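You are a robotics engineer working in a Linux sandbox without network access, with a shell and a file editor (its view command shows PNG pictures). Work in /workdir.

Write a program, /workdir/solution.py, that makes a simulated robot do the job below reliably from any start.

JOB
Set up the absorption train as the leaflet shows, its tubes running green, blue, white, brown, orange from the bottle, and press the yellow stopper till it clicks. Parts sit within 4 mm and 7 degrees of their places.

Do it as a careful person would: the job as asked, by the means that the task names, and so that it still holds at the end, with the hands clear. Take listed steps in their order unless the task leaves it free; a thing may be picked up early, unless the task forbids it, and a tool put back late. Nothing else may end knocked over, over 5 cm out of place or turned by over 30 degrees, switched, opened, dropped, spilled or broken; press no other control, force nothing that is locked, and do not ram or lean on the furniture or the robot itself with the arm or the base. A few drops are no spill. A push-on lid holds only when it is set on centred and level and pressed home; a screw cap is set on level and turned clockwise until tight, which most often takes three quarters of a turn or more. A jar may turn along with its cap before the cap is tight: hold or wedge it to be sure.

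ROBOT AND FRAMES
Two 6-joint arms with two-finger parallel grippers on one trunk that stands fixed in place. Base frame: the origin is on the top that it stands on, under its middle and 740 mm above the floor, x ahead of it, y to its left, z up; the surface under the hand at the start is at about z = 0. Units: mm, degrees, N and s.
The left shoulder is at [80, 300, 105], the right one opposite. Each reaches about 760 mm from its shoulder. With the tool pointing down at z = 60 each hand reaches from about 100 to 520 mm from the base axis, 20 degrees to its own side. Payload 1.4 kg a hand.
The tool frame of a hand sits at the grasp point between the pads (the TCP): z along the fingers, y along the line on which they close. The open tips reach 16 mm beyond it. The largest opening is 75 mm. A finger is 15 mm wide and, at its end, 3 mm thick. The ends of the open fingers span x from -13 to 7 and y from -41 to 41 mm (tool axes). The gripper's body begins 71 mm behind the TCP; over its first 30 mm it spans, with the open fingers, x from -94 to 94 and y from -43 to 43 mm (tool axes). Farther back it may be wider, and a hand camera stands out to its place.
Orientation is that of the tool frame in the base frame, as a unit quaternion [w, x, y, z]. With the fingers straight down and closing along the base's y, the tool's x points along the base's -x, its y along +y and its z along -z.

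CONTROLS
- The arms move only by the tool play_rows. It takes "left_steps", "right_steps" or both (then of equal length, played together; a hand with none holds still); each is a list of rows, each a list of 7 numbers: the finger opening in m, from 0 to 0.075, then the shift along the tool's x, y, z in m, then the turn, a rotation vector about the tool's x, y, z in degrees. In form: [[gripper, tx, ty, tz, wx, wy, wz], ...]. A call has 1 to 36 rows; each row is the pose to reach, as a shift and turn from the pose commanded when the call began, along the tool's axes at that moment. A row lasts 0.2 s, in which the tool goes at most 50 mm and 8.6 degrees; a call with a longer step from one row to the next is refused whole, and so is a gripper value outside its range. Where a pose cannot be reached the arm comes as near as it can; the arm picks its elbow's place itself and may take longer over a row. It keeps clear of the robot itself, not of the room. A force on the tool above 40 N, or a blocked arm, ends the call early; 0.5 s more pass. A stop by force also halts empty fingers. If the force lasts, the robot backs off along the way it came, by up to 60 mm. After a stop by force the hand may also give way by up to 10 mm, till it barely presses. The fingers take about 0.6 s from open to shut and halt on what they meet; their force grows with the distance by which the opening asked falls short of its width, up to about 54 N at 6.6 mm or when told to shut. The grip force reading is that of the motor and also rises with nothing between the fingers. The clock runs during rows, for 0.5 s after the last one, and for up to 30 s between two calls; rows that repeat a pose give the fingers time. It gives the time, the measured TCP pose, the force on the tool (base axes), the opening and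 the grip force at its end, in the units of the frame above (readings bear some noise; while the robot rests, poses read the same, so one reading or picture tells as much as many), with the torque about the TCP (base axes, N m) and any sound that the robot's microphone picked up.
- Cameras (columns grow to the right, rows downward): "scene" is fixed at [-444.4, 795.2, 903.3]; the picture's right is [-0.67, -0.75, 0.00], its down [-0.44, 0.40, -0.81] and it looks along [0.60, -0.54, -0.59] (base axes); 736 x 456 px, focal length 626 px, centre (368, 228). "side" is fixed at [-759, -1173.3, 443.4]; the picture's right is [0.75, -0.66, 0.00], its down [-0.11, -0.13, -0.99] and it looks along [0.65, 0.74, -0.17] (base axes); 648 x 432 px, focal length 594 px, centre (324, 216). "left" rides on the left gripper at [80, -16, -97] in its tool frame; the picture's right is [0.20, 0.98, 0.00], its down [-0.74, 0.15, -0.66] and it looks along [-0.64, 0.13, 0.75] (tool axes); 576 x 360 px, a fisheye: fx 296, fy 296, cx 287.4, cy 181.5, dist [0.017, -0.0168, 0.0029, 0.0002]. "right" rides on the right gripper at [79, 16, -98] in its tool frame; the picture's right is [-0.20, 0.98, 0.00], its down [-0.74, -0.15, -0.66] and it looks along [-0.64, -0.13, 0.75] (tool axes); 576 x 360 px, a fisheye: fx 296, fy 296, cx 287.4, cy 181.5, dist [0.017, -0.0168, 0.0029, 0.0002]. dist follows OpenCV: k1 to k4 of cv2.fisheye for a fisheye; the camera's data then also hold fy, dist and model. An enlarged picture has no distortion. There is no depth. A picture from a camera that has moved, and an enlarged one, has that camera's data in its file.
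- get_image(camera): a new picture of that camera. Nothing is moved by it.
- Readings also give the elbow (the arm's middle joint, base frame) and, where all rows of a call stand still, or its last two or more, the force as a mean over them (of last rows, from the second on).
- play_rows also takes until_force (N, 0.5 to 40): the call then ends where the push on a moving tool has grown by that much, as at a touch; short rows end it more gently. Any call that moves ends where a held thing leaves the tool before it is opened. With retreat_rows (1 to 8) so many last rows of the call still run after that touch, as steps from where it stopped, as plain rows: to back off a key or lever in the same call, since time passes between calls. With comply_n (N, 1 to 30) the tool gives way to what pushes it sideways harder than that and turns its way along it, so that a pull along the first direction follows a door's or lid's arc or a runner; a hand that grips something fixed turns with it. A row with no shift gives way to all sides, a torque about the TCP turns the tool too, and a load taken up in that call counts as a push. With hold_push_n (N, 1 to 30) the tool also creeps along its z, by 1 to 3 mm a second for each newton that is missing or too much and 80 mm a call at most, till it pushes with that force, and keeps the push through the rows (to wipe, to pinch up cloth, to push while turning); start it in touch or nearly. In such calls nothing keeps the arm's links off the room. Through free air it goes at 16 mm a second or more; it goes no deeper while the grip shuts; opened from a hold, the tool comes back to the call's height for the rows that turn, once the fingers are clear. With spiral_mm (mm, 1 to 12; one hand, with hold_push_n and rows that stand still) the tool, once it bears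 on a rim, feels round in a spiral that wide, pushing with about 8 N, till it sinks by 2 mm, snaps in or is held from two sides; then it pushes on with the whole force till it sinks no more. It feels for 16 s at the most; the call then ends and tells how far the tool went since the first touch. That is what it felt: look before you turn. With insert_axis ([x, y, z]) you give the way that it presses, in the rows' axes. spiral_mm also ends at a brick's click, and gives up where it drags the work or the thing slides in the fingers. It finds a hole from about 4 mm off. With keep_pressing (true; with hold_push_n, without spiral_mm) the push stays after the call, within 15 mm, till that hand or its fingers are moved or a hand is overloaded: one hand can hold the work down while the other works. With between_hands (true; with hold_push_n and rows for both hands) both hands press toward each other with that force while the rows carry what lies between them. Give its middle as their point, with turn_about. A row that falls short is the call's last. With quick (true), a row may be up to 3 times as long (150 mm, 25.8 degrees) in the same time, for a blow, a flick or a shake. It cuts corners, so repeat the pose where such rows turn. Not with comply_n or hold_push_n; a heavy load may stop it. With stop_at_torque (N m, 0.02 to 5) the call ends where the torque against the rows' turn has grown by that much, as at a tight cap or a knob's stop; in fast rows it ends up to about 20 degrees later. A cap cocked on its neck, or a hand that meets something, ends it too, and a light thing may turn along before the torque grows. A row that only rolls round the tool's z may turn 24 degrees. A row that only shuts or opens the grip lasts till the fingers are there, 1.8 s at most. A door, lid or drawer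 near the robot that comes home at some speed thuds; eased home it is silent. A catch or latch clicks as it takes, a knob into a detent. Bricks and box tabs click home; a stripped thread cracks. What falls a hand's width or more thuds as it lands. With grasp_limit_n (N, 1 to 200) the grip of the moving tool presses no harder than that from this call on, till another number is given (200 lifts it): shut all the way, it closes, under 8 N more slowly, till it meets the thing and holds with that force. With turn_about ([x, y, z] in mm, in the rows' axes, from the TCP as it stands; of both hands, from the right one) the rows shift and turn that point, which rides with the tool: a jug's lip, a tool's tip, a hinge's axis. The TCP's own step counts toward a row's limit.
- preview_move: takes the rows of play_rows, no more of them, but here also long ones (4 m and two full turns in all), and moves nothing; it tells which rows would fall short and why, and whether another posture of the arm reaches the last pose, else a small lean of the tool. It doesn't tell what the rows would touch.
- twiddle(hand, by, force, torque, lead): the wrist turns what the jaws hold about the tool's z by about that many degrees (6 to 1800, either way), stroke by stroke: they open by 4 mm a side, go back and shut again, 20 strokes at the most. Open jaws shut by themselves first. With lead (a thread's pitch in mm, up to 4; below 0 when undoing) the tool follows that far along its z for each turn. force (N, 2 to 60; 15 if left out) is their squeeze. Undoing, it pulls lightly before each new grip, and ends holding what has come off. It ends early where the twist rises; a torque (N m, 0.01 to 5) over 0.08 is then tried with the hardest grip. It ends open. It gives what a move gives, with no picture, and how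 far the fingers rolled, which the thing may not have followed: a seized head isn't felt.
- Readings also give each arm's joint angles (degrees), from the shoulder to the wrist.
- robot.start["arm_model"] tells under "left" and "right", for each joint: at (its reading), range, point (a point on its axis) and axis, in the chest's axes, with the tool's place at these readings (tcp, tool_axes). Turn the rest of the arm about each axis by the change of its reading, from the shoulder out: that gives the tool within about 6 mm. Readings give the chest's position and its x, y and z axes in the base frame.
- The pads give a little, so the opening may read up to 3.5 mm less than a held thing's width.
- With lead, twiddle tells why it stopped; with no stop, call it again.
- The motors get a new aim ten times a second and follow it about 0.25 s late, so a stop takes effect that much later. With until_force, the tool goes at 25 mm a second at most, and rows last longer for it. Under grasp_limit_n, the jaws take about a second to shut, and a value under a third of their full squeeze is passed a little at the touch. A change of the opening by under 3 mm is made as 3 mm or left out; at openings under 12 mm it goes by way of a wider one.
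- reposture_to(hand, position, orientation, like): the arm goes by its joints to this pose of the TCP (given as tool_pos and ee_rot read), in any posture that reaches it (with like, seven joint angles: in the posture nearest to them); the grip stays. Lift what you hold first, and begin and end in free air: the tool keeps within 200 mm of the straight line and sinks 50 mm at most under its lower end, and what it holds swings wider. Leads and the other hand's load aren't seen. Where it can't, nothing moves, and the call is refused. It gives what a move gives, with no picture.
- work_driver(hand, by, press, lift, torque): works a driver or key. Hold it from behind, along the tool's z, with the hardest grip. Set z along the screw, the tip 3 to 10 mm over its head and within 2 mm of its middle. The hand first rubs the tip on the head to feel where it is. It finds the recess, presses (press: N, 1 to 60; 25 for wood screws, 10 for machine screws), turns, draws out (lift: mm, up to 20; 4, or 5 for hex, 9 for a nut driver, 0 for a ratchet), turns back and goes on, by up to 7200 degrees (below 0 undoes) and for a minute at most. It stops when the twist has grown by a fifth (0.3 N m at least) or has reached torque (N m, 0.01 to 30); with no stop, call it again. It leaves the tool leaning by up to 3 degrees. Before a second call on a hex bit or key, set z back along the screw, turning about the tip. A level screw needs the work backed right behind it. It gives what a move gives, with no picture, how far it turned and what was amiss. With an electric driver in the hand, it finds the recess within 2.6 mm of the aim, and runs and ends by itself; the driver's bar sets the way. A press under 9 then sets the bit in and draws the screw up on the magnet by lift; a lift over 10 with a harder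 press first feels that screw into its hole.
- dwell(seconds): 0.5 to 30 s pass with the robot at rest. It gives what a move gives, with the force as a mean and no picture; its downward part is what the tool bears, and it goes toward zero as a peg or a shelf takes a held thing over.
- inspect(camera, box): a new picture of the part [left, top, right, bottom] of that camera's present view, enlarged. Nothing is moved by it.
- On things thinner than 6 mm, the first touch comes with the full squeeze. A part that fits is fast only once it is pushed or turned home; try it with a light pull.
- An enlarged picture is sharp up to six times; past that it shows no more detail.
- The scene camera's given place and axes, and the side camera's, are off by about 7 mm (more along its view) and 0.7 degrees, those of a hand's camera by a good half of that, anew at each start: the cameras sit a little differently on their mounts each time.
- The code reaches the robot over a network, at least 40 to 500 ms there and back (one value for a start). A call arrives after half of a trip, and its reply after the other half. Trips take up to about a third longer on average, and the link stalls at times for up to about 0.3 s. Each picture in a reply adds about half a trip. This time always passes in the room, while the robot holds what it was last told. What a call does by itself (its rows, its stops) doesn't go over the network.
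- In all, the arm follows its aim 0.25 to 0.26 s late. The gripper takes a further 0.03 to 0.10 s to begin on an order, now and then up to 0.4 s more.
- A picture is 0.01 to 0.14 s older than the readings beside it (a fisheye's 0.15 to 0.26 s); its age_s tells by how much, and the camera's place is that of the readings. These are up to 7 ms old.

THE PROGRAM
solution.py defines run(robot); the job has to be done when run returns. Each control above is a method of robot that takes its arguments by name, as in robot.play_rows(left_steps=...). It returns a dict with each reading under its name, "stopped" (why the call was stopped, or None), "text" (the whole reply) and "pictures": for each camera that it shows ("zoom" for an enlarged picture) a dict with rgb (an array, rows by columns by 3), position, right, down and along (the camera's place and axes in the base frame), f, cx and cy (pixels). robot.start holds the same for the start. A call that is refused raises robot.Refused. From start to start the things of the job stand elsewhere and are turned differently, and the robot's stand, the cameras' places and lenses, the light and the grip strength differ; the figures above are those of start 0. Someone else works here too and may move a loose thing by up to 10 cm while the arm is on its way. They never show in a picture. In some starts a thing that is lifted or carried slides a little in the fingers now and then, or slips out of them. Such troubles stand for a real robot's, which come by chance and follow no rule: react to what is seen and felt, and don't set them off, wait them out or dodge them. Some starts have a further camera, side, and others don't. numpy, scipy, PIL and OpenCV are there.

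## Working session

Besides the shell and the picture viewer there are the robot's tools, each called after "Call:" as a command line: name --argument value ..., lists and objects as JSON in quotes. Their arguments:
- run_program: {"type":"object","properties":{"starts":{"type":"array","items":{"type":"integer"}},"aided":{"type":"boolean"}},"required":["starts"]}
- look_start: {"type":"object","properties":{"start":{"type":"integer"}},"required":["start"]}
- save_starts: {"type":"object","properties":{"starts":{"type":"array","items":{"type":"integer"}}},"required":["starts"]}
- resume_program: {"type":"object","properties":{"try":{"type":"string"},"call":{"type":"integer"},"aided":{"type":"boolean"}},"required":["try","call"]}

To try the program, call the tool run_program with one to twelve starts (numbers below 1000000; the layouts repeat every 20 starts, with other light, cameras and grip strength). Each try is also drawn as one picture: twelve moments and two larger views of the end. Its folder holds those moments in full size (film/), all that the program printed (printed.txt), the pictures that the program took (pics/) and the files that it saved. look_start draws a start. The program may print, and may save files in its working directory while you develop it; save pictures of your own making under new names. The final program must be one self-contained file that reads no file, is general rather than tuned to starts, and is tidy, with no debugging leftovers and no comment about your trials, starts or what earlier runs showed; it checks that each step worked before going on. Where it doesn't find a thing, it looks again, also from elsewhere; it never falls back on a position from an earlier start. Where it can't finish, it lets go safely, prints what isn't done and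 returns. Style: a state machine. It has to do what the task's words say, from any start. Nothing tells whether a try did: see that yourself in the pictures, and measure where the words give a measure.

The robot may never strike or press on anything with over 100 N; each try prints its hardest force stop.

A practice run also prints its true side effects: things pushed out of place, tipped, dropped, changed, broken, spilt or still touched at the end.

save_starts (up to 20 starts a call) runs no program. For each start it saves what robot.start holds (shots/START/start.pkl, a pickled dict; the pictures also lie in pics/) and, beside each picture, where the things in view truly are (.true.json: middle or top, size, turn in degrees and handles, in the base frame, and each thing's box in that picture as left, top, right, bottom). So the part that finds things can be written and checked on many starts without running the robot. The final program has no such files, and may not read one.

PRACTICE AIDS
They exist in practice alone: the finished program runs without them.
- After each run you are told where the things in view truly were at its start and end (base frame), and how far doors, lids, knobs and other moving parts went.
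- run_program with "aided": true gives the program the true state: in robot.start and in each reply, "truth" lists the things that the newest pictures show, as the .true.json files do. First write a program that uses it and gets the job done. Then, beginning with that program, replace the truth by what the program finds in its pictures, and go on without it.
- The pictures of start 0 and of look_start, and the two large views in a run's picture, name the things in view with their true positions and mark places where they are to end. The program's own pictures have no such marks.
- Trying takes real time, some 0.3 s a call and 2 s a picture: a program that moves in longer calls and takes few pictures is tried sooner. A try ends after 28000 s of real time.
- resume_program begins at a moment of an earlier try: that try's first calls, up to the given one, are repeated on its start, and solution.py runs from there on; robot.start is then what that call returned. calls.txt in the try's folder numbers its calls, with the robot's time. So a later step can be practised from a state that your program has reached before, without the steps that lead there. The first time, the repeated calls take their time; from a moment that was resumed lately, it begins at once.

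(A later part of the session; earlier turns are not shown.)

```bash
cd /workdir && cat src/d_arm.py src/e_world.py
```

```text
# --------------------------------------------------------------------- arms

JOINTS = [0, 1, 3, 4, 5, 6]
STIFFNESS = np.array([80, 80, 80, 10, 10, 10])      # N m per radian that a joint is held back
MOST_LEAD = np.array([8, 8, 12, 2.5, 2.5, 2.5])     # by which the tool trails its command in free air
WIDE_OPEN = 75.0
BULGES = np.array([(80, 0, -97), (0, 0, -85), (0, 0, 0)])       # camera, body and fingers, in the tool's frame
BERTHS = np.array([72, 100, 90])                                # how far these keep from the arm's own upper arm


class Chain:
    """Kinematics of one arm, for many postures at once."""

    def __init__(self, start, side):
        model = start["arm_model"][side]
        chest = pose(np.transpose(start["chest axes"]), start["chest position"])
        self.zero = np.array(model["at"])[JOINTS]
        self.limits = np.array(model["range"])[JOINTS]
        self.points = apply(chest, np.array(model["point"])[JOINTS])
        self.axes = unit(rotate(chest, np.array(model["axis"])[JOINTS]))
        self.tool = chest @ pose(np.transpose(model["tool_axes"]), model["tcp"])
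        self.foot = self.points[0] * (1, 1, 0)

    def forward(self, angles):
        """Tool poses, and the points and axes of the joints."""
        link, points, axes = np.tile(np.eye(4), (len(angles), 1, 1)), [], []
        for point, axis, turned in zip(self.points, self.axes, (angles - self.zero).T):
            points.append(link[:, :3, :3] @ point + link[:, :3, 3])
            axes.append(link[:, :3, :3] @ axis)
            joint = exp(np.outer(turned, np.r_[0, 0, 0, axis]))
            joint[:, :3, 3] = point - joint[:, :3, :3] @ point
            link = link @ joint
        return link @ self.tool, np.stack(points, 1), np.stack(axes, 1)

    def solve(self, goals):
        """Joint angles for the poses, and how many degrees they keep from the limits (below 0: out of reach)."""
        wrist = goals[:, :3, 3] - 165 * goals[:, :3, 2]
        outward = heading((goals[:, :3, 3] + 3 * wrist - 4 * self.foot).T)
        roll = (outward - heading(goals[:, :3, 1].T) + 270) % 360 - 180
        sense = self.axes[0, 2]
        angles = np.tile([0.0, 20, 70, 55, 90, 0], (len(goals), 1))
        angles[:, 0], angles[:, 5] = sense * outward, sense * np.clip(roll, -110, 110)
        for _ in range(22):
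            tools, points, axes = self.forward(angles)
            turned = Rotation.from_matrix(goals[:, :3, :3] @ tools[:, :3, :3].swapaxes(1, 2)).as_rotvec()
            error = np.c_[goals[:, :3, 3] - tools[:, :3, 3], 200 * turned]
            if np.abs(error).max() < 0.05:
                break
            slopes = np.concatenate([np.cross(axes, tools[:, None, :3, 3] - points), 200 * axes], axis=2)
            step = np.linalg.solve(slopes @ slopes.swapaxes(1, 2) + 30 * np.eye(6), slopes @ error[..., None])[..., 0]
            angles += np.degrees(step / np.maximum(1, np.abs(step).max(1, keepdims=True) / 0.35))
        return angles, np.where(norm(error, axis=1) < 1, self.room(angles), -30)

    def room(self, angles):
        """About how many degrees the arm keeps from its joints' limits, from full stretch and from itself."""
        tools, points, _ = self.forward(angles)
        spots, upper = apply(tools, BULGES) - points[:, 1:2], unit(points[:, 2:3] - points[:, 1:2])
        gaps = norm(spots - (spots * upper).sum(-1, keepdims=True).clip(0, 260) * upper, axis=2) - BERTHS
        slack = norm(points[:, [1, 3]] - points[:, 2:3], axis=2).sum(1) - norm(points[:, 3] - points[:, 1], axis=1) - 6
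        return np.c_[angles - self.limits[:, 0], self.limits[:, 1] - angles, gaps / 2, slack / 2].min(1)

    def bearing(self, angles, force):
        """The joint angles to command for a tool that is held up at these angles to bear down with the force."""
        tools, points, axes = self.forward(angles)
        torques = np.cross(axes, tools[:, None, :3, 3] - points)[..., 2] * -force / 1000
        return angles + np.degrees(torques / STIFFNESS)

    def loads(self, angles):
        """Rough torques (N m) of the arm's own weight about its joints."""
        tools, points, axes = self.forward(angles)
        ends = np.concatenate([points[:, 1:], (tools[:, :3, 3] - 50 * tools[:, :3, 2])[:, None]], axis=1)
        middles, torques = (points + ends) / 2, np.zeros(angles.shape)
        for link, mass in enumerate((0, 1.3, 1.0, 0.4, 0.35, 0.6)):
            levers = middles[:, link, None] - points[:, :link + 1]
            torques[:, :link + 1] += (np.cross(levers, (0, 0, -0.0098 * mass)) * axes[:, :link + 1]).sum(-1)
        return torques


class Arm:
    """An arm's readings, and the errors that lie between them and the truth."""

    BASE, OFFSET, SAG, MOUNT, REST = slice(0, 6), slice(6, 12), slice(12, 18), slice(18, 24), slice(24, 30)
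    DOUBT = np.r_[6, 6, 6, 0.3, 0.3, 0.3, 1.5, 1.5, 1.5, 2.5, 2.5, 2.5, 0, 0.2, 0.2, 0.8, 0.8, 0,
                  4, 4, 4, 0.25, 0.25, 0.25, 0.8, 0.8, 0.8, 0.3, 0.3, 0.3]
    parent = None

    def __init__(self, start, side):
        self.name, self.chain = side, Chain(start, side)
        self.errors = np.zeros(len(self.DOUBT))
        self.take(start)
        self.fisheye = Shot(start["pictures"][side])
        self.lens, self.command = inv(self.read) @ self.fisheye.place, self.read
        self.opening, self.seen_at, self.lead = WIDE_OPEN, self.angles, np.zeros(6)

    def take(self, reply):
        w, x, y, z = reply[self.name + "_ee_rot"]
        self.read = pose(Rotation.from_quat([x, y, z, w]).as_matrix(), reply[self.name + "_tool_pos"])
        self.angles = np.array(reply[self.name + "_joint angles"])[JOINTS]
        self.width = reply[self.name + "_width"]

    def learn_lead(self):
        """Note by how much the command has to lead the tool in free air."""
        self.lead = np.clip(0.35 * self.lead + 0.65 * difference(self.read, self.command), -MOST_LEAD, MOST_LEAD)

    def truth(self, reads, angles):
        """Where the tool truly is at these readings."""
        bent = angles + self.errors[self.OFFSET] + self.errors[self.SAG] * self.chain.loads(angles)
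        correction = self.chain.forward(bent)[0] @ inv(self.chain.forward(angles)[0])
        return exp(self.errors[self.BASE]) @ correction @ reads @ exp(self.errors[self.REST])

    def readings_for(self, goals):
        """The readings that put the tool truly at the goals, and the room left in the joints."""
        reads = inv(self.place() @ inv(self.read)) @ goals
        for _ in range(2):
            angles, room = self.chain.solve(reads)
            reads = reads @ inv(self.truth(reads, angles)) @ goals
        return reads, room

    def place(self):
        return self.truth(self.read[None], self.angles[None])[0]

    def eye(self):
        """The camera in the tool's frame."""
        return displaced(self.lens, self.errors[self.MOUNT])

    def nudge(self, step):
        self.errors = self.errors + step

    def hull(self, opening):
        """Points on the hand's surface, in the tool's frame."""
        finger = FINGER_SKIN + (0, opening / 2, 0)
        return np.vstack([finger, finger * (1, -1, 1), BODY_SKIN, apply(self.eye(), CAMERA_SKIN)])


# -------------------------------------------------------------- world model

PICTURE_DOUBT = np.array([0.12, 0.12, 0.35, 0.2, 0.2, 0.1])     # of one fit, in camera axes
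FOUND = 0.42                                                    # share of a model's edges that must show


class Thing:
    """Something with a shape, posed in the frame of its parent: a holder, a hand or the table (None)."""

    def __init__(self, name, shape, parent, local):
        self.name, self.shape, self.parent, self.local = name, shape, parent, local
        self.slides = None      # what it may do between the pads while it is held

    def place(self):
        return self.local if self.parent is None else self.parent.place() @ self.local

    def skin(self):
        return apply(self.place(), self.shape.skin)

    def nudge(self, step):
        self.local = self.local @ exp(step)

    def lineage(self):
        return [self] + (self.parent.lineage() if isinstance(self.parent, Thing) else [self.parent] * bool(self.parent))


class World:
    """The arms and the things, with one covariance over all their errors."""

    def __init__(self, arms):
        self.arms, self.things, self.slots = arms, [], {}
        self.doubt = np.zeros((0, 0))
        self.unknown_below = 135.0
        for arm in arms:
            arm.fingers = Thing("fingers", None, arm, np.eye(4))
            self.reset(arm, arm.DOUBT)
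            self.reset(arm.fingers, np.zeros(6))

    def reset(self, owner, sigmas):
        """Forget what is known of the owner's errors, down to these standard deviations."""
        if owner not in self.slots:
            self.slots[owner] = np.arange(len(sigmas)) + len(self.doubt)
            self.doubt = np.pad(self.doubt, (0, len(sigmas)))
        slots = self.slots[owner]
        self.doubt[slots], self.doubt[:, slots] = 0, 0
        self.loosen(owner, sigmas)

    def loosen(self, owner, sigmas, pivot=0.0):
        """Allow for a further change; a thing turns about the height pivot on its axis."""
        spread = np.diag(np.array(sigmas, float))
        spread[0, 4], spread[1, 3] = -np.radians(sigmas[4]) * pivot, np.radians(sigmas[3]) * pivot
        self.doubt[np.ix_(self.slots[owner], self.slots[owner])] += spread @ spread.T

    def put(self, thing, parent, local, sigmas, pivot=0.0):
        thing.parent, thing.local = parent, local
        if thing not in self.things:
            self.things.append(thing)
        self.reset(thing, np.zeros(6))
        self.loosen(thing, sigmas, pivot)
        return thing

    def arm_moved(self, arm):
        """The unexplained rest of an arm's error fades as its posture changes."""
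        kept = np.exp(-max(norm(arm.angles - arm.seen_at), 0.5) / 30)
        slots = self.slots[arm][arm.REST]
        arm.errors[arm.REST] *= kept
        self.doubt[slots] *= kept
        self.doubt[:, slots] *= kept
        self.doubt[slots, slots] += (1 - kept ** 2) * arm.DOUBT[arm.REST] ** 2
        arm.seen_at = arm.angles

    @staticmethod
    def view(arm, thing):
        """The thing in the frame of the arm's camera."""
        if thing.parent is arm:
            return inv(arm.eye()) @ thing.local
        return inv(arm.place() @ arm.eye()) @ thing.place()

    def screens(self, arm, thing):
        """Every piece that may hide the thing from the arm's camera, each with its pose there."""
        solids = [(self.view(arm, other), other.shape.pieces) for other in self.things if other is not thing]
        solids.append((inv(arm.eye()), Fingers(arm.width + 1).pieces + HAND_BODY[:1]))
        return [(view, [piece for piece in pieces if piece.hides]) for view, pieces in solids]

    @staticmethod
    def unhidden(points, screens):
        """Which of the points (camera axes) have no piece before them."""
        shown, rays = np.ones(len(points), bool), unit(points)
        for view, pieces in screens:
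            back = inv(view)
            local = apply(back, points)
            for piece in pieces:
                centre = view[:3, :3] @ piece.centre + view[:3, 3]
                near = shown & (centre @ centre - (rays @ centre) ** 2 < piece.radius ** 2)
                if near.any():
                    shown[near] = ~piece.blocks(back[:3, 3], local[near])
        return shown

    def edges(self, shot, thing, view, screens, anywhere=False):
        """The edge points of the thing, and of what it holds if asked anywhere, that show in this view."""
        members = [other for other in self.things if other.parent is thing] if anywhere else []
        parts = [(np.eye(4), thing.shape)] + [(other.local, other.shape) for other in members]
        rows = []
        for local, shape in parts:
            found = shape.edges(inv(view @ local)[:3, 3], 5 / shot.focal)
            rows.append(np.c_[apply(local, found[:, :3]), rotate(local, found[:, 3:6]), found[:, 6:]])
        rows = np.vstack(rows)
        if screens is not None:
            rows = rows[shot.inside(shot.pixels(apply(view, rows[:, :3])))]
        own = [(view @ local, [piece for piece in shape.pieces if piece.hides]) for local, shape in parts]
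        return rows[self.unhidden(apply(view, rows[:, :3]), own + (screens or []))]

    def dependence(self, arm, thing):
        """The errors on which the camera's view of the thing depends, and how much it does on each."""
        view, owners, slopes = self.view(arm, thing), list(dict.fromkeys([arm] + thing.lineage())), []
        for owner in owners:
            for step in 0.01 * np.eye(len(self.slots[owner])):
                owner.nudge(step)
                slopes.append(log(inv(view) @ self.view(arm, thing)) / 0.01)
                owner.nudge(-step)
        return np.concatenate([self.slots[owner] for owner in owners]), np.transpose(slopes)

    def fit(self, arm, shot, thing, doubt, screens, anywhere):
        """The step that lays the thing on the picture, its covariance, and the share and number of edges found."""
        view, wider = self.view(arm, thing), block_diag(doubt, 1)
        pinched = thing.parent is arm and thing.shape in SOFT
        squash = inv(thing.local) @ np.diag([0, -0.02, 0, 0]) @ thing.local * pinched

        def views(steps):
            return view @ exp(steps[..., :6]) @ (np.eye(4) + (1.5 + steps[..., 6, None, None]) * squash)

        def edges_at(tried):
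            return self.edges(shot, thing, tried, screens, anywhere)

        edges = self.edges(shot, thing, view, None if anywhere else screens, anywhere)
        fits = [shot.polish(views, wider, step, edges_at) for step in shot.search(views, wider, edges)]
        step, left, share, count = max(fits, key=lambda fit: fit[2] * fit[3] - 0.5 * fit[0] @ inv(wider) @ fit[0])
        likely = count >= 14 and step[:6] @ inv(doubt) @ step[:6] < 60
        return step[:6], left[:6, :6], share * likely, count * likely

    def locate(self, arm, shot, thing, anywhere=False, least=FOUND):
        """Fit the thing to the picture and take that in.  Gives the share of its edges that showed, or 0."""
        view, (slots, slopes) = self.view(arm, thing), self.dependence(arm, thing)
        screens = self.screens(arm, thing)[-1 if anywhere else 0:] if thing in self.things else []
        edges = self.edges(shot, thing, view, None if anywhere else screens, anywhere)
        if len(edges) < 12:
            return 0.0
        centre = shift(*apply(view, edges[:, :3]).mean(0))
        scale = np.r_[np.full(3, centre[2, 3] / 140), 1, 1, 1]
        bias = log(inv(view) @ centre @ exp(np.diag(PICTURE_DOUBT * scale)) @ inv(centre) @ view)
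        doubt = slopes @ self.doubt[np.ix_(slots, slots)] @ slopes.T + bias.T @ bias
        step, left, share, count = self.fit(arm, shot, thing, doubt, screens, anywhere)
        if thing.parent is arm and thing in self.things and share < 0.8:
            sliding = thing.slides.T @ thing.slides
            slid = self.fit(arm, shot, thing, doubt + sliding, screens, anywhere)
            if slid[2] > max(share + 0.06, least) and slid[3] > count:
                (step, left, share, count), doubt = slid, doubt + sliding
                self.doubt[np.ix_(self.slots[thing], self.slots[thing])] += sliding
        if share < least:
            return 0.0
        gain = self.doubt[:, slots] @ slopes.T @ inv(doubt)
        self.doubt = self.doubt - gain @ (doubt - left) @ gain.T
        expected = view @ exp(slopes @ gain[slots] @ step)
        for _ in range(2):
            for owner, own in self.slots.items():
                owner.nudge(gain[own] @ step)
            step = log(inv(self.view(arm, thing)) @ expected)
        return share
```

```bash
cd /workdir && cat src/f_planning.py src/g_motion.py
```

```text
# ----------------------------------------------------------------- planning

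HOVER = 30.0            # height over a grasp from which the hand comes down, and to which it withdraws
BOTTLE_HOVER = 50.0     # the same for the bottle, whose necks stand between the fingers
HARDEST_PRESS = 32
CLEAR = 12.0            # a gap that the arms' errors don't close
ENTRY = 15.0            # height over a seat's mouth to which a part is carried


class Trouble(Exception):
    """A step didn't work out."""


class Space:
    """The free space over the bench."""

    AMPLE = 22.0

    def __init__(self, world, ignored=None):
        standing = [thing for thing in world.things if {ignored, *world.arms}.isdisjoint(thing.lineage())]
        self.tree = cKDTree(np.vstack([TRUNK_SKIN] + [thing.skin() for thing in standing]))
        self.floor = world.unknown_below

    def clearance(self, tools, points):
        """For each tool pose, how far the points that ride with the tool keep from everything."""
        placed = apply(tools, points)
        distance = self.tree.query(placed, distance_upper_bound=self.AMPLE)[0]
        return np.minimum(np.minimum(distance, placed[..., 2] - self.floor).min(-1), self.AMPLE)


def scattered(arm, start, goal, count):
    """Poses above and around the joints' way, some of them leaning outward, which lets the arm reach higher."""
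    first, last = arm.chain.solve(np.array([start, goal]))[0]
    places = arm.chain.forward(first + RANDOM.uniform(-0.3, 1.3, (count, 1)).clip(0, 1) * (last - first))[0]
    scatter = RANDOM.choice((0, 0.4, 1, 1), (count, 1))
    shifts = np.c_[RANDOM.uniform((-130, -80), (130, 80), (count, 2)) * scatter, 150 * RANDOM.random(count) ** 1.5]
    leans = unit(np.cross(places[:, :3, 3] - arm.chain.foot, UP)) * RANDOM.uniform(-10, 25, (count, 1)).clip(0)
    steps = np.c_[shifts, leans] * np.linspace(0.45, 1.15, count)[:, None]
    return [displaced(place, step) for place, step in zip(places, steps)]


def find_way(arm, goal, space, points, margin):
    """The corners of a clear way that the arm can go, or None.  Two trees of ways grow till they meet.

    Near its ends the way may keep less than the margin; a wider margin also has to be gained more steeply.
    """
    ends = np.array([arm.place(), goal])
    tight, cramped = np.minimum(space.clearance(ends, points), 0.55 * margin), np.maximum(arm.readings_for(ends)[1], -1)

    def free(poses):
        distances = norm(poses[:, None, :3, 3] - ends[:, :3, 3], axis=2)
        need = np.minimum((tight + (margin / 35) ** 2 * distances).min(1), margin) - 2.5
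        good = arm.readings_for(poses)[1] > np.minimum((cramped + 0.03 * distances).min(1), 2) - 1
        good[good] = space.clearance(poses[good], points) > need[good]
        return good

    def linked(a, b):
        path = between(a, b, 11, 5)
        return norm(difference(a, b)[3:]) < 150 and free(path[::4]).all() and free(path).all()

    def nearest(tree, place):
        return min(tree, key=lambda branch: norm(branch[-1][:3, 3] - place[:3, 3]))

    if linked(*ends):
        return [goal]
    trees = [[ends[0]]], [[goal]]
    aims = np.array(scattered(arm, *ends, 700))
    for aim in aims[free(aims)]:
        branches = [nearest(tree, aim) for tree in trees]
        links = [linked(branch[-1], aim) for branch in branches]
        if all(links):
            way, corners = [ends[0]], branches[0][1:] + [aim] + branches[1][::-1]
            while corners:
                farthest = next((k for k in range(len(corners) - 1, 0, -1) if linked(way[-1], corners[k])), 0)
                way, corners = way + [corners[farthest]], corners[farthest + 1:]
            return way[1:]
        for tree, branch, link in zip(trees, branches, links):
            tree += [branch + [aim]] * int(link)
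    return None


def viewpoints(arm, points, space, earlier):
    """Tool poses that show the points beyond the fingertips, unlike the earlier eyes did.  The best come first."""
    spot, hull = points.mean(0), arm.hull(WIDE_OPEN)
    low, high = (arm.chain.limits + (8, -8)).T

    def costs(tools):
        eyes = tools @ arm.eye()
        pixels = arm.fisheye.pixels(apply(inv(eyes), points))
        shown = arm.fisheye.inside(pixels, 8) & (pixels[..., 1] < 0.56 * arm.fisheye.size[1])
        sides = eyes[:, :3, 3] - spot
        total = 25 * (1 - shown.mean(1)) + 0.015 * norm(pixels.mean(1) - arm.fisheye.middle * (1, 0.6), axis=1)
        total += 0.025 * np.abs(norm(sides, axis=1) - 220) + 0.15 * np.abs(angle(sides, UP) - 45)
        total += 0.025 * norm(log(inv(arm.place()) @ tools)[:, 3:], axis=1)
        total += np.maximum(0, angle(tools[:, :3, 2], -UP) - 55) + np.maximum(0, space.floor + 50 - tools[:, 2, 3])
        total += np.maximum(0, 170 - norm(tools[:, :2, 3] - arm.chain.foot[:2], axis=1))
        return total + sum(0.25 * np.maximum(0, 40 - angle(sides, eye - spot)) for eye in earlier[-3:])

    angles = RANDOM.uniform(low, high, (8000, 6))
    angles = angles[np.argsort(costs(arm.chain.forward(angles)[0]))[:60]]
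    for stride in (15, 10, 7, 5):
        tried = (angles[:, None] + stride * RANDOM.normal(size=(60, 30, 6)) * (np.arange(30) > 0)[:, None])
        tried = tried.clip(low, high)
        angles = tried[np.arange(60), costs(arm.chain.forward(np.vstack(tried))[0]).reshape(60, 30).argmin(1)]
    tools = arm.chain.forward(angles)[0]
    tools = tools[np.argsort(costs(tools))]
    return tools[(arm.readings_for(tools)[1] > 2) & (space.clearance(tools, hull) > 15)]


SLIDE = np.array([8, 0, 8, 0, 8, 0])    # how far a part may slide along the pads, in tool axes
ROLL = 9.0                              # and roll between them, about the axis of what is held


class Grip:
    """A way to hold a part: the point held, its width, the spot on the pads, and the hand's directions.

    What is held is round about the axis, so the hand may be swung about it, and the part may roll.
    """

    def __init__(self, point, width, pad, azimuths, tilts, cost=0.0, axis=UP, swing=0.0):
        self.point, self.width, self.opening = np.array(point, float), width, min(width + 16, WIDE_OPEN)
        self.roll = shift(*point) @ turn(*0.01 * ROLL * np.array(axis)) @ shift(*-self.point)
        options, held = list(itertools.product(azimuths, tilts)), shift(*point) @ turn(*swing * np.array(axis))
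        self.tools = np.array([held @ pointing(*option) @ shift(*-np.array(pad)) for option in options])
        self.costs = np.array([cost + 0.1 * tilt for _, tilt in options])

    def slides(self, held):
        """What the part, held so, may do between the pads: steps in its own frame of one standard deviation each."""
        return log(np.array([*inv(held) @ exp(0.01 * np.diag(SLIDE)) @ held, self.roll])) / 0.01


AROUND = np.arange(0, 360, 7.5)
SOCKET_GRIPS = [Grip((0, side * NECK, HEIGHT - 7), 21, (0, 0, 4), AROUND[:24] + half, range(25, 56, 5), 3 * far)
                for side in (-1, 1) for half in (0, 180) for far in [(side > 0) == (half == 0)]]
GRIPS = {
    TUBE: SOCKET_GRIPS,
    BOTTLE: SOCKET_GRIPS + [Grip((0, 0, 86), 40, (0, 0, 0), (90, 270), np.arange(0, 41, 2.5), -12),
                            Grip((0, 0, 86), 62, (0, 0, 0), (0, 180), np.arange(0, 41, 2.5), -6)],
    BRIDGE: [Grip((0, 0, 44), 13, (-3, 0, 2), (0, 180), tilts, cost + 0.5 * abs(swing), (1, 0, 0), swing)
             for tilts, cost in ((np.arange(35, 61, 1.25), 0), (range(15, 35, 4), 8)) for swing in range(-18, 19, 6)],
    GUARD: [Grip((0, 0, 62), 18, (0, 0, 4), AROUND, range(30, 71, 5))],
    FUNNEL: [Grip((0, 0, 70), 34, (0, 0, 2), AROUND, range(30, 66, 5))],
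    STOPPER: [Grip((0, 0, 25), 16, (3, 0, 9), AROUND, np.arange(30, 66, 2.5))],
}
TURNS = {BRIDGE: [(0, 0), (180, 4)], STOPPER: [(0, 0), (-45, 12), (45, 12)]}    # how a part may be seated, at what cost


def raised(place, heights):
    return np.array([shift(z=height) @ place for height in heights])


def hidden_share(arm, world, tool, points):
    """The share of the points (base frame) that the arm's camera can't see from this tool pose."""
    back = inv(tool @ arm.eye())
    screens = [(back @ thing.place(), [piece for piece in thing.shape.pieces if piece.hides]) for thing in world.things]
    points = apply(back, points)
    return 1 - (world.unhidden(points, screens) & arm.fisheye.inside(arm.fisheye.pixels(points))).mean()


class Grasp:
    """An arm, a grip, the tool's pose in the part's frame, and the part's turn on its seat."""

    def __init__(self, arm, grip, tool, flip, cost):
        self.arm, self.grip, self.tool, self.flip, self.cost = arm, grip, tool, flip, cost


def give(arm, reads):
    """How far the command must run ahead of the tool for the hardest press; endless if the joints don't allow it."""
    angles = arm.chain.bearing(arm.chain.solve(reads)[0], HARDEST_PRESS)
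    distance = norm((arm.chain.forward(angles)[0] - reads)[:, :3, 3], axis=1)
    return np.where(arm.chain.room(angles) > 0, distance, np.inf)


def choose_grasp(world, part, lift, seat, usual, pressing=False, whim=0):
    """The best grasp that is in reach and clear at both ends and keeps the seat in view, or None.

    Chance adds up to whim to each grasp's cost, so that a step that has failed is tried another way.
    """
    space, options = Space(world, part), []
    for arm, grip, (turned, cost) in itertools.product(world.arms, GRIPS[part.shape], TURNS.get(part.shape, [(0, 0)])):
        flip = turn(z=turned)
        stations = raised(part.place(), (0, HOVER, lift))
        if not pressing:
            stations = np.vstack([stations, raised(seat.place() @ flip, (0, HOVER, seat.depth + ENTRY))])
        tools = stations @ grip.tools[:, None]
        outward = (tools[:, :, :2, 2] * unit(tools[:, :, :2, 3] - arm.chain.foot[:2])).sum(-1)
        near = np.flatnonzero(outward.min(1) > -0.3)
        if len(near):
            reads, rooms = arm.readings_for(tools[near].reshape(-1, 4, 4))
            rooms = rooms.reshape(len(near), -1).min(1)
            costs = cost + grip.costs[near] + np.interp(rooms, (0, 3, 9), (9, 3, 0)) + 2 * (arm is not usual)
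            costs += RANDOM.uniform(0, whim, len(costs))
            if pressing:
                costs += 0.1 * give(arm, reads[::len(stations)])
            options += [(Grasp(arm, grip, grip.tools[i], flip, total), tools[i])
                        for i, room, total in zip(near, rooms, costs) if room > 0 and total < np.inf]
    best = None
    for grasp, tools in sorted(options, key=lambda option: option[0].cost):
        if best and grasp.cost > best.cost:
            break
        clearance = space.clearance(tools, grasp.arm.hull(grasp.grip.opening)).min()
        if clearance > 2:
            grasp.cost += np.interp(clearance, (2, 4, 11), (14, 5.6, 0))
            if not pressing:
                blind = 10 if seat.holder.shape is RACK else 20     # the rack shows even where its slot doesn't
                hidden = hidden_share(grasp.arm, world, tools[-1], seat.rims())
                grasp.cost += np.interp(hidden, (0, 0.7, 1), (0, 7, blind))
            best = grasp if best is None or grasp.cost < best.cost else best
    return best


# --------------------------------------------------------- moving and looking

class Hands:
    """Moves the arms to true poses and takes pictures into the world model."""

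    def __init__(self, robot):
        self.robot = robot
        self.left, self.right = Arm(robot.start, "left"), Arm(robot.start, "right")
        self.world = World([self.left, self.right])
        self.heard = ""

    def play(self, arm, commands, **options):
        """Command the poses row by row.  Gives whether the arm got through them."""
        for first in range(0, len(commands), 36):
            part = np.array(commands[first:first + 36])
            steps = log(inv(arm.command) @ part) / (1000, 1000, 1000, 1, 1, 1)
            rows = np.c_[np.full(len(part), arm.opening / 1000), steps].tolist()
            reply = self.robot.play_rows(**{arm.name + "_steps": rows}, **options)
            arm.take(reply)
            self.world.arm_moved(arm)
            self.heard = reply.get("heard", "")
            if reply["stopped"] or any("out of reach" in key for key in reply):
                arm.command = arm.read
                return False
            arm.command = part[-1]
        return True

    def set_opening(self, arm, opening, **options):
        arm.opening = opening
        self.play(arm, [arm.command] * 3, **options)

    def rest(self, arm):
        """Wait till the arm has stopped swinging."""
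        for _ in range(4):
            before = arm.read
            self.play(arm, [arm.command])
            if norm(difference(before, arm.read)[:3]) < 1:
                return

    def move_freely(self, arm, commands):
        """Play a move that should meet nothing, and give way if it does.  Gives whether the arm got through."""
        if not self.play(arm, commands):
            return False
        if norm((difference(arm.read, arm.command) - arm.lead)[:3]) > 24:
            arm.lead = np.zeros(6)
            self.play(arm, between(arm.command, arm.read, 20, 5))
            raise Trouble(f"the {arm.name} arm was held back")
        arm.learn_lead()
        return True

    @staticmethod
    def rows_to(arm, goals, stride, swing, ease=0):
        """The poses to command for the tool to go straight from goal to goal."""
        commands = [arm.command]
        for read in arm.readings_for(np.array(goals))[0]:
            commands += list(between(commands[-1], displaced(read, arm.lead), stride, swing, ease))
        return commands[1:]

    def riders(self, arm):
        """Points on the hand and on what it holds, in the tool's frame."""
        held = [apply(inv(arm.place()), thing.skin()) for thing in self.world.things if arm in thing.lineage()]
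        return np.vstack([arm.hull(max(arm.width, arm.opening))] + held)[::2]

    def first_clear(self, arm, tools):
        """The index of the first tool pose that is in reach and clear of everything, or else of the clearest."""
        clearance = Space(self.world).clearance(tools, self.riders(arm))
        return np.where(arm.readings_for(tools)[1] > -1, np.minimum(clearance, CLEAR), -np.inf).argmax()

    def get_clear(self, arm):
        """Raise the hand as far as it takes for it and what it holds to be clear of everything."""
        tools = raised(arm.place(), range(0, 101, 10))
        index = self.first_clear(arm, tools)
        if index:
            self.glide(arm, tools[index])

    def travel(self, arm, goal):
        """Go to the goal by a clear way."""
        ways = (find_way(arm, goal, Space(self.world), self.riders(arm), margin) for margin in (22, 16, 11))
        way = next(filter(None, ways), None)
        if way is None:
            raise Trouble(f"no clear way for the {arm.name} arm")
        commands = self.rows_to(arm, way, 32, 7, ease=2)
        if not self.move_freely(arm, commands + commands[-1:]) and norm(difference(arm.place(), goal)[:3]) > 10:
            raise Trouble(f"the {arm.name} arm was stopped on its way")

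    def guide(self, arm, goals, stride=8):
        """Command the tool straight from goal to goal.  What it meets holds it back, as on a spring."""
        return self.play(arm, self.rows_to(arm, goals, stride, 3))

    def glide(self, arm, goal):
        """Go straight to the goal through free air."""
        self.move_freely(arm, self.rows_to(arm, between(arm.place(), goal, 14, 2.5, ease=2), 20, 3))

    def settle(self, arm, goal, tip=np.eye(4), within=1.0, rounds=5):
        """Work the joints' friction out, till the point tip on the tool is where the goal puts it."""
        for _ in range(rounds):
            miss = difference(arm.place() @ tip, goal @ tip)
            if norm(miss[:3]) < within and norm(miss[3:]) < within:
                return
            self.glide(arm, goal)

    def press(self, arm):
        """Bear straight down, harder and harder, till something snaps home.  Gives whether it did."""
        start, trim = arm.read, np.zeros(6)
        angles = arm.chain.solve(start[None])[0]
        for force in range(6, HARDEST_PRESS + 1, 2):
            command = arm.chain.forward(arm.chain.bearing(angles, force) + trim)[0][0]
            through = self.play(arm, list(between(arm.command, command, 10, 3)) + [command])
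            snapped = "snap" in self.heard or "click" in self.heard
            if snapped or not through:
                break
            upright = displaced(start, np.r_[0, 0, arm.read[2, 3] - start[2, 3], 0, 0, 0])
            solved = arm.chain.solve(np.array([upright, arm.read]))[0]
            trim += 0.6 * (solved[0] - solved[1])
        self.play(arm, between(arm.command, shift(z=-5) @ start, 10, 3))
        return snapped

    def picture(self, arm, focus=None):
        """A picture of the hand's camera, enlarged round the points focus (base frame) if they allow it."""
        self.rest(arm)
        if focus is not None:
            pixels = arm.fisheye.pixels(apply(inv(arm.place() @ arm.eye()), focus)).clip(0, arm.fisheye.size)
            side = int(np.clip(np.ptp(pixels, axis=0).max() + 40, 150, arm.fisheye.size[1] - 2))
            corner = ((pixels.min(0) + pixels.max(0) - side) / 2).clip(1, arm.fisheye.size - side - 1).astype(int)
            box = [*corner.tolist(), *(corner + side).tolist()]
            return Shot(self.robot.inspect(camera=arm.name, box=box)["pictures"]["zoom"])
        return Shot(self.robot.get_image(camera=arm.name)["pictures"][arm.name])

    def look(self, arm, things, focus=None):
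        """Take a picture and fit the things to it.  Gives the picture and those things that showed."""
        shot = self.picture(arm, focus)
        return shot, [thing for thing in things if self.world.locate(arm, shot, thing)]

    def sight_fingers(self, arm, shot):
        """Find the camera's place on the hand from the fingertips."""
        arm.fingers.shape = Fingers(arm.width)
        return self.world.locate(arm, shot, arm.fingers, least=0.6)
```

```bash
cd /workdir && cat src/h_task.py
```

```text
# ----------------------------------------------------------------- the task

ORDER = ["green", "blue", "white", "brown", "orange"]
COLOURS = np.array([(68, 102, 76), (62, 72, 108), (165, 165, 155), (82, 67, 56), (138, 88, 54)])    # in that order
FILLING = np.vstack([circle(7, z, y=y) for y in (-NECK, NECK) for z in range(58, 88, 4)])           # points on it
FILLING_AXES = FILLING * (0, 0, 1) + np.sign(FILLING) * (0, NECK, 0)
IN_SLOT, IN_CUP = [0.5, 0.5, 0.7, 1, 1, 1], [0.4, 0.4, 0.3, 1.2, 1.2, 0.6]      # the play of a part in its holder
ASKEW = [0.5, 0.5, 1, 6, 6, 0]                                                  # and of a plug that has been knocked
SQUEEZE = 50
MOST_TRIES = 8


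def sunflower(index):
    """A point of an even pattern that widens round (0, 0)."""
    return np.sqrt(index) * np.array([np.cos(2.4 * index), np.sin(2.4 * index)])


def hues(colours):
    """The colours free of the camera's cast, with little weight on their brightness."""
    logs = np.log(np.array(colours) + 5)
    logs -= logs.mean(0)
    return logs - 0.7 * logs.mean(1, keepdims=True)


class Seat:
    """Where a part goes: a place in a holder, or one or two sockets given as (vessel, point)."""

    def __init__(self, holder, local, depth, sockets=()):
        self.holder, self.local, self.depth, self.sockets = holder, local, depth, sockets

    def place(self):
        place = self.holder.place() @ self.local
        if len(self.sockets) == 2:
            first, second = [apply(vessel.place(), np.array([point]))[0] for vessel, point in self.sockets]
            along = unit(second - first)
            across = unit(np.cross(place[:3, 2], along))
            return pose(np.c_[along, across, np.cross(along, across)], (first + second) / 2)
        return place

    def rims(self):
        """Points just over the mouth or mouths."""
        spots = [vessel.place() @ shift(*point) for vessel, point in self.sockets] or [self.place()]
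        return np.vstack([apply(spot, circle(9, self.depth + 1)) for spot in spots])

    def marks(self):
        """The things to look at in order to know the place, the largest first."""
        return list(dict.fromkeys(self.holder.lineage()[::-1] + [vessel for vessel, _ in self.sockets]))


class Step:
    """One part to put on its seat (or to press home there), with the grasp chosen for it.

    If the seat is on a part that may be knocked askew, base is the step that placed that part.
    """

    def __init__(self, part, seat, lift, base=None, pressing=False):
        self.part, self.seat, self.lift, self.pressing = part, seat, lift, pressing
        self.base = base
        self.hover = BOTTLE_HOVER if part.shape is BOTTLE else HOVER
        self.grip = self.grasp = self.flip = self.source = None
        self.name, self.tries = ("pressing" if pressing else "placing") + " the " + part.name, 0

    def target(self):
        return self.seat.place() @ self.flip

    def sits_right(self):
        """Whether the part is within 4 mm and 7 degrees of its place."""
        middle = shift(*self.part.shape.skin.mean(0))
        offset = difference(self.target() @ middle, self.part.place() @ middle)
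        return norm(offset[:3]) <= 4 and norm(offset[3:]) <= 7


class State(enum.Enum):
    SURVEY, APPROACH, GRASP, LIFT, CARRY, INSERT, PRESS, RELEASE, CHECK, NEXT = range(10)
    RETRY, PUT_BACK, SEARCH, GIVE_UP, DONE = range(10, 15)


class Assembly:
    """The state machine.  Each state is the method of that name, which gives the next state."""

    def __init__(self, robot):
        self.hands = Hands(robot)
        self.world, self.left, self.right = self.hands.world, self.hands.left, self.hands.right
        self.steps, self.state, self.arm = [], State.SURVEY, self.left
        self.surveys, self.clicked = 0, False

    def run(self):
        while self.state is not State.DONE:
            try:
                self.state = getattr(self, self.state.name.lower())()
            except (Trouble, self.hands.robot.Refused, np.linalg.LinAlgError) as trouble:
                print(f"{self.state.name.lower()}: {trouble}")
                self.state = State.DONE if self.state is State.GIVE_UP else State.RETRY

    @property
    def step(self):
        return self.steps[0]

    # Finding things

    def add(self, name, shape, parent, local, sigmas, pivot=0.0):
        return self.world.put(Thing(name, shape, parent, local), parent, local, sigmas, pivot)

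    def view_of(self, arm, points, eyes):
        """A picture of the points, from another side than the eyes so far."""
        points = points[RANDOM.integers(len(points), size=60)]
        for tool in viewpoints(arm, points, Space(self.world), eyes)[:3]:
            with contextlib.suppress(Trouble):
                self.hands.travel(arm, tool)
                break
        eyes.append((arm.place() @ arm.eye())[:3, 3])
        shot = self.hands.picture(arm)
        self.hands.sight_fingers(arm, shot)
        return shot

    def seek(self, arm, thing, reach, turned):
        """Search for a thing round the place where it is thought to be, till a second view bears it out."""
        world, eyes, local = self.world, [], thing.local
        centre = local
        for attempt in range(7):
            sigmas = np.array([reach, reach, 0, 0, 0, turned]) * (1 + 0.08 * attempt)
            world.put(thing, thing.parent, centre, sigmas)
            around = thing.skin() + RANDOM.uniform(-1, 1, thing.shape.skin.shape) * sigmas[:3]
            found = world.locate(arm, self.view_of(arm, around, eyes), thing, anywhere=True)
            centre = thing.local if found else local
            if found and world.locate(arm, self.view_of(arm, thing.skin(), eyes), thing, least=0.64 - 0.025 * attempt):
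                return
        world.put(thing, thing.parent, local, sigmas)
        raise Trouble(f"the {thing.name} wasn't found")

    def filling_colours(self, arm, shot, tube):
        """The colours at those points of a tube's filling that face the camera and aren't hidden."""
        view = self.world.view(arm, tube)
        points, outward = apply(view, FILLING), rotate(view, unit(FILLING - FILLING_AXES))
        points = points[(unit(points) * outward).sum(1) < -0.6]
        return shot.colours(points[self.world.unhidden(points, self.world.screens(arm, tube))])

    def name_tubes(self, tubes):
        """Tell the tubes by the colours of their fillings."""
        arm, samples, eyes = self.left, {tube: [] for tube in tubes}, []
        for _ in range(8):
            wanted = [tube for tube in tubes if len(samples[tube]) < 40] or tubes
            shot = self.view_of(arm, np.vstack([apply(tube.place(), FILLING) for tube in wanted]), eyes)
            self.world.locate(arm, shot, self.stand)
            for tube in tubes:
                if self.world.locate(arm, shot, tube):
                    samples[tube] += list(self.filling_colours(arm, shot, tube))
            if min(map(len, samples.values())) >= 40:
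                found = hues([np.median(samples[tube], axis=0) for tube in tubes])
                (miss, order), (next_miss, _) = sorted((norm(found[list(order)] - hues(COLOURS)), order)
                                                       for order in itertools.permutations(range(5)))[:2]
                if miss < 0.6 * next_miss:
                    for colour, index in zip(ORDER, order):
                        tubes[index].name = colour + " tube"
                    return [tubes[index] for index in order]
        raise Trouble("the tubes' colours couldn't be told")

    def park(self, arm):
        side = np.sign(arm.chain.foot[1])
        self.hands.travel(arm, shift(*arm.chain.foot) @ turn(z=35 * side) @ shift(270, 0, 250) @ pointing(0, 40))

    def refind(self, arm, thing):
        """Make sure of a thing's place, and search for it if it has been moved."""
        if not self.world.locate(arm, self.view_of(arm, thing.skin(), []), thing, least=0.55):
            self.seek(arm, thing, 55, 30 if thing.shape is BOTTLE else 12)

    # Handling the part

    def holding(self):
        return self.step.part.parent is self.arm and self.arm.width > self.step.grip.width - 6

    def over_seat(self, height):
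        """The tool's pose that holds the part this high over its seat."""
        return shift(z=height) @ self.step.target() @ inv(self.step.part.local)

    def height(self):
        """How high the held part is over its seat."""
        return (inv(self.step.target()) @ self.step.part.place())[2, 3]

    def let_go(self, holder, local):
        """Open the fingers and withdraw; the part is taken to stay at that place in the holder."""
        step, arm = self.step, self.arm
        self.hands.set_opening(arm, step.grip.opening)
        arm.lead = np.zeros(6)
        self.world.put(step.part, holder, local, [1, 1, 1.5, 1.5, 1.5, 1.5], step.seat.depth)
        self.hands.glide(arm, shift(z=1.2 * step.hover) @ arm.place())

    def set_down(self):
        """Lower the held part till it rests on something."""
        for _ in range(25):
            goal = shift(z=-12) @ self.arm.place()
            if not self.hands.guide(self.arm, [goal], 4) or difference(goal, self.arm.place())[2] > 8:
                return

    def look_at_seat(self):
        """Find the held part and its seat in one picture.  Gives whether the seat showed."""
        step, part = self.step, self.step.part
        if not self.holding():
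            raise Trouble(f"the {part.name} has slipped out")
        mouth = apply(step.target(), part.shape.skin[part.shape.skin[:, 2] < step.seat.depth]) + (0, 0, -10)
        focus = None if step.seat.depth > PLUG else np.vstack([mouth, part.skin()])
        self.world.loosen(part, [0.3, 0.3, 0.3, 0.5, 0.5, 0.5], step.grip.point[2])
        seen = self.hands.look(self.arm, step.seat.marks() + [part], focus)[1]
        if part not in seen:
            raise Trouble(f"the {part.name} isn't seen in the hand")
        return len(seen) > 1

    def lower_in(self):
        """Lower the part through its seat's mouth, a little aside on later tries.  Gives whether it went in."""
        step, top = self.step, self.step.seat.depth
        aside = shift(*0.9 * sunflower(step.tries))
        self.hands.settle(self.arm, aside @ self.over_seat(top + 3), step.part.local)
        self.hands.guide(self.arm, [aside @ self.over_seat(max(top - 22, 0))], 4)
        return self.height() < top - 7

    def tipped(self, pivot, height, inset, leans):
        """The tool's pose that holds the part turned about its point pivot, which is set in toward the axis."""
        tipped = shift(*pivot - inset * np.sign(pivot) * (1, 1, 0)) @ turn(*leans) @ shift(*-pivot)
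        return shift(z=height) @ self.step.target() @ tipped @ inv(self.step.part.local)

    def tip_in(self):
        """The bottle's pocket is tight: put a corner in, slide it to the walls, and right the bottle along them."""
        arm, tip, top = self.arm, self.step.part.local, self.step.seat.depth
        side, twist = (-1, 1)[self.step.tries % 2], (0, 0, -1.2, 1.2, 1.2, -1.2)[self.step.tries % 6]

        def cornered(depth, inset, lean):
            return self.tipped(np.array([20 * side, -31, 0]), top - depth, inset, (0.7 * lean, side * lean, twist))

        self.hands.settle(arm, cornered(-4, 4, 8), tip)
        self.look_at_seat()
        self.hands.settle(arm, cornered(-4, 4, 8), tip)
        self.hands.settle(arm, cornered(3, 4, 8), tip, rounds=2)
        self.hands.guide(arm, [cornered(3.5, -5, 8), cornered(16, -4, 5.5)], 2)
        if self.height() < top - 2:
            self.hands.guide(arm, [cornered(22, -2, 1.5)], 2)
        return self.height() < top - 7

    def peck_in(self):
        """Feel for the hole in the lower plate, with the bottle leaning a little differently each time."""
        mouth = UP * (self.step.seat.depth - RACK_LEDGE)
        for peck in range(24):
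            leans = 0.42 * sunflower(peck)
            self.hands.guide(self.arm, [self.tipped(mouth, RACK_LEDGE + rise, 0, leans) for rise in (5, -9)], 4)
            if self.height() < RACK_LEDGE - 3:
                return True
        return False

    # States

    def survey(self):
        """Find the holders and the parts, and list the steps in the leaflet's order.

        The search for the tube stand begins before the left arm, and each further one beside what was found last.
        """
        left, right = self.left, self.right
        self.world.things.clear()
        self.surveys += 1
        for arm in (left, right):
            if self.surveys > 1:
                self.park(arm)
            else:
                outward = heading(arm.read[:3, 3] - arm.chain.foot)
                self.hands.play(arm, between(arm.command, shift(*arm.read[:2, 3], 205) @ pointing(outward, 28), 25, 7))
        across = turn(z=-90)
        self.stand = self.add("tube stand", STAND, None, shift(350, 390) @ across, np.zeros(6))
        tubes = [self.add("tube", TUBE, self.stand, slot, IN_SLOT, 40) for slot in STAND_SLOTS]
        self.seek(left, self.stand, 65, 6)
        bottle = self.add("bottle", BOTTLE, self.stand, shift(0, -115, TRAY_FLOOR), np.zeros(6))
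        self.seek(left, bottle, 30, 10)
        tubes = self.name_tubes(tubes)
        self.rack = self.add("rack", RACK, None, shift(270, self.stand.place()[1, 3] - 330) @ across, np.zeros(6))
        self.seek(left, self.rack, 55, 6)
        self.park(left)
        self.tray = self.add("tray", TRAY, None, self.rack.place() @ shift(325, 35), np.zeros(6))
        bridges = [self.add("bridge", BRIDGE, self.tray, shift(*cup, 5), IN_CUP, PLUG) for cup in BRIDGE_CUPS]
        guard, funnel, stopper = [
            self.add(name, shape, self.tray, shift(*cup, 5), IN_CUP[:5] + [0], PLUG) for name, shape, cup in
            (("guard tube", GUARD, GUARD_CUP), ("funnel", FUNNEL, FUNNEL_CUP), ("stopper", STOPPER, STOPPER_CUP))]
        self.seek(right, self.tray, 45, 8)
        eyes = []
        shares = [self.world.locate(right, self.view_of(right, self.rack.skin(), eyes), self.rack) for _ in range(2)]
        if not any(shares):
            self.seek(right, self.rack, 45, 8)
        self.world.unknown_below = 0.0
        self.park(right)

        vessels, neck = [bottle] + tubes, HEIGHT - PLUG
        for index, vessel in enumerate(vessels):
            seat = Seat(self.rack, shift((index - 2.5) * PITCH, 0, RACK_FLOOR), RACK_TOP - RACK_FLOOR)
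            self.steps.append(Step(vessel, seat, BOTTLE_HOVER if vessel is bottle else STAND_TOP + 10))
        for bridge, index in zip(bridges, (1, 3, 0, 2, 4)):
            y = NECK if index % 2 else -NECK
            sockets = [(vessel, (0, y, neck)) for vessel in vessels[index:index + 2]]
            seat = Seat(self.rack, shift((index - 2) * PITCH, y, RACK_FLOOR + neck), PLUG, sockets)
            bridge.name = "-".join(vessel.name.split()[0] for vessel, _ in sockets) + " bridge"
            self.steps.append(Step(bridge, seat, HOVER))
        for part, vessel in ((guard, tubes[-1]), (funnel, bottle)):
            self.steps.append(Step(part, Seat(vessel, shift(0, NECK, neck), PLUG), HOVER))
        seat, base = Seat(funnel, shift(z=104 - PLUG), PLUG), self.steps[-1]
        self.steps += [Step(stopper, seat, HOVER, base), Step(stopper, seat, 0, base, pressing=True)]
        return State.APPROACH

    def approach(self):
        """Choose a grasp, go over it and find the part anew."""
        step, part = self.step, self.step.part
        choice = choose_grasp(self.world, part, step.lift, step.seat, self.arm, step.pressing, 2 * step.tries)
        if choice is None:
            raise Trouble(f"no grasp found for the {part.name}")
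        step.grip, step.grasp, step.flip = choice.grip, choice.tool, choice.flip
        if choice.arm is not self.arm:
            self.park(self.arm)
        self.arm = arm = choice.arm
        arm.opening = step.grip.opening
        self.hands.travel(arm, shift(z=step.hover) @ part.place() @ step.grasp)
        if part not in self.hands.look(arm, part.lineage()[::-1], part.skin())[1]:
            raise Trouble(f"the {part.name} isn't where it was")
        return State.GRASP

    def grasp(self):
        """Come down round the part, look once more, and shut the fingers on it."""
        step, arm, part = self.step, self.arm, self.step.part
        self.hands.settle(arm, shift(z=HOVER) @ part.place() @ step.grasp, within=3)
        self.hands.glide(arm, part.place() @ step.grasp)
        shot, seen = self.hands.look(arm, [part], part.skin())
        if not seen:
            raise Trouble(f"the {part.name} isn't between the fingers")
        self.hands.sight_fingers(arm, shot)
        self.hands.settle(arm, part.place() @ step.grasp, within=1.6)
        step.source, held = Seat(part.parent, part.local, step.lift), inv(arm.place()) @ part.place()
        self.hands.set_opening(arm, 0, grasp_limit_n=SQUEEZE)
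        if not -4.5 < arm.width - step.grip.width < 2.5:
            raise Trouble(f"the fingers didn't close on the {part.name}")
        self.world.put(part, arm, held, [1.2, 1.2, 1.2, 2, 2, 2], step.grip.point[2])
        part.slides = step.grip.slides(held)
        return State.PRESS if step.pressing else State.LIFT

    def lift(self):
        """Draw the part straight up out of its holder, and see how it sits in the hand."""
        step, arm, part = self.step, self.arm, self.step.part
        self.hands.glide(arm, shift(z=step.lift) @ arm.place())
        if not (self.holding() and self.hands.look(arm, [part], part.skin())[1]):
            raise Trouble(f"the {part.name} isn't in the hand")
        self.hands.get_clear(arm)
        return State.CARRY

    def carry(self):
        """Bring the part to where the camera sees it together with its seat."""
        step, arm = self.step, self.arm
        goal = self.over_seat(step.seat.depth + ENTRY + 5 * (step.tries % 3))
        if step.seat.depth > PLUG:
            goals = np.array([shift(*-back * unit(goal[:2, 2])) @ goal for back in (45, 30, 15, 0)])
            goal = goals[self.hands.first_clear(arm, goals)]
        self.hands.travel(arm, goal)
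        if not self.look_at_seat():
            raise Trouble(f"the place for the {step.part.name} isn't seen")
        return State.INSERT

    def insert(self):
        """Line the part up, put it in, and see that it is home."""
        step, arm, part = self.step, self.arm, self.step.part
        self.hands.glide(arm, self.over_seat(step.seat.depth + 12))
        self.look_at_seat()
        if not (self.tip_in() and self.peck_in() if part.shape is BOTTLE else self.lower_in()):
            raise Trouble(f"the {part.name} doesn't go in")
        self.hands.guide(arm, [self.over_seat(height) for height in (15, -8) if height < self.height() or height < 0])
        self.look_at_seat()
        if self.height() > 3.5:
            raise Trouble(f"the {part.name} doesn't go home")
        return State.RELEASE

    def press(self):
        """Bear down on the held stopper till it clicks."""
        self.clicked = self.clicked or self.hands.press(self.arm)
        if not self.clicked:
            raise Trouble("the stopper didn't click")
        return State.RELEASE

    def release(self):
        """Leave the part on its seat."""
        step = self.step
        self.hands.guide(self.arm, [shift(z=-2) @ self.arm.place()])
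        self.let_go(step.seat.holder, inv(step.seat.holder.place()) @ step.target())
        step.lift = step.seat.depth + ENTRY
        return State.CHECK

    def check(self):
        """See that the part sits right, and that its base still does."""
        step = self.step
        seen = self.hands.look(self.arm, step.seat.marks() + [step.part], step.part.skin())[1]
        for each in filter(None, (step.base, step)):
            if each.part not in seen or not each.sits_right():
                raise Trouble(f"the {each.part.name} doesn't sit right")
        return State.NEXT

    def next(self):
        """Go on to the next step; after the last, take the hand clear."""
        self.steps.pop(0)
        if not self.steps:
            self.park(self.arm)
        return State.APPROACH if self.steps else State.DONE

    def retry(self):
        """Get clear after trouble, and take the step up again."""
        if not self.steps:
            return State.SURVEY if self.surveys < 2 else State.GIVE_UP
        step, part = self.step, self.step.part
        step.tries += 1
        if step.tries > MOST_TRIES + 2:
            return State.GIVE_UP
        if self.holding() and not step.pressing:
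            self.world.loosen(part, [1.5, 1.5, 1.5, 2, 2, 2], step.grip.point[2])
            self.hands.look(self.arm, [part], part.skin())
            self.hands.get_clear(self.arm)
            return State.CARRY if step.tries % 4 and step.tries < MOST_TRIES else State.PUT_BACK
        if part.parent is self.arm:
            self.let_go(step.source.holder, step.source.local)
        elif step.grip and norm(difference(self.arm.place(), part.place() @ step.grasp)[:3]) < 22:
            self.let_go(part.parent, part.local)
        self.hands.get_clear(self.arm)
        return State.SEARCH

    def put_back(self):
        """Return the part to where it was taken from, which frees the hand for a search and a new grasp."""
        step, arm, part = self.step, self.arm, self.step.part
        self.hands.travel(arm, shift(z=step.lift) @ step.source.place() @ inv(part.local))
        self.hands.look(arm, step.source.marks() + [part])
        aside = shift(*1.3 * sunflower(step.tries % 4), step.lift - 10)
        self.hands.settle(arm, aside @ step.source.place() @ inv(part.local), part.local)
        self.set_down()
        if difference(step.source.place(), part.place())[2] > 6:
            raise Trouble(f"the {part.name} doesn't go back")
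        self.let_go(step.source.holder, step.source.local)
        return State.SEARCH

    def search(self):
        """Find the part again: it or its holder or the rack may have been moved, and what is plugged in may lean."""
        step, part = self.step, self.step.part
        if step.tries >= MOST_TRIES:
            return State.GIVE_UP
        self.refind(self.arm, part.lineage()[-1])
        if part.shape is BOTTLE:
            self.refind(self.arm, part)
        if step.tries > 1:
            self.refind(self.arm, self.rack)
        for plugged in [each.part for each in (step.base, step) if each and each.seat.depth == PLUG]:
            self.world.loosen(plugged, ASKEW, PLUG)
            self.world.locate(self.arm, self.view_of(self.arm, plugged.skin(), []), plugged, least=0.55)
        if step.base and not step.base.sits_right():
            self.steps.insert(0, step.base)
        return State.APPROACH

    def give_up(self):
        """Tell what is left, and leave the hands empty and clear."""
        print("Not done:", ", ".join(step.name for step in self.steps) or "all; the kit wasn't found")
        if self.arm.opening == 0:
            self.set_down()
            self.let_go(None, self.step.part.place())
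        self.park(self.arm)
        return State.DONE


def run(robot):
    Assembly(robot).run()
```

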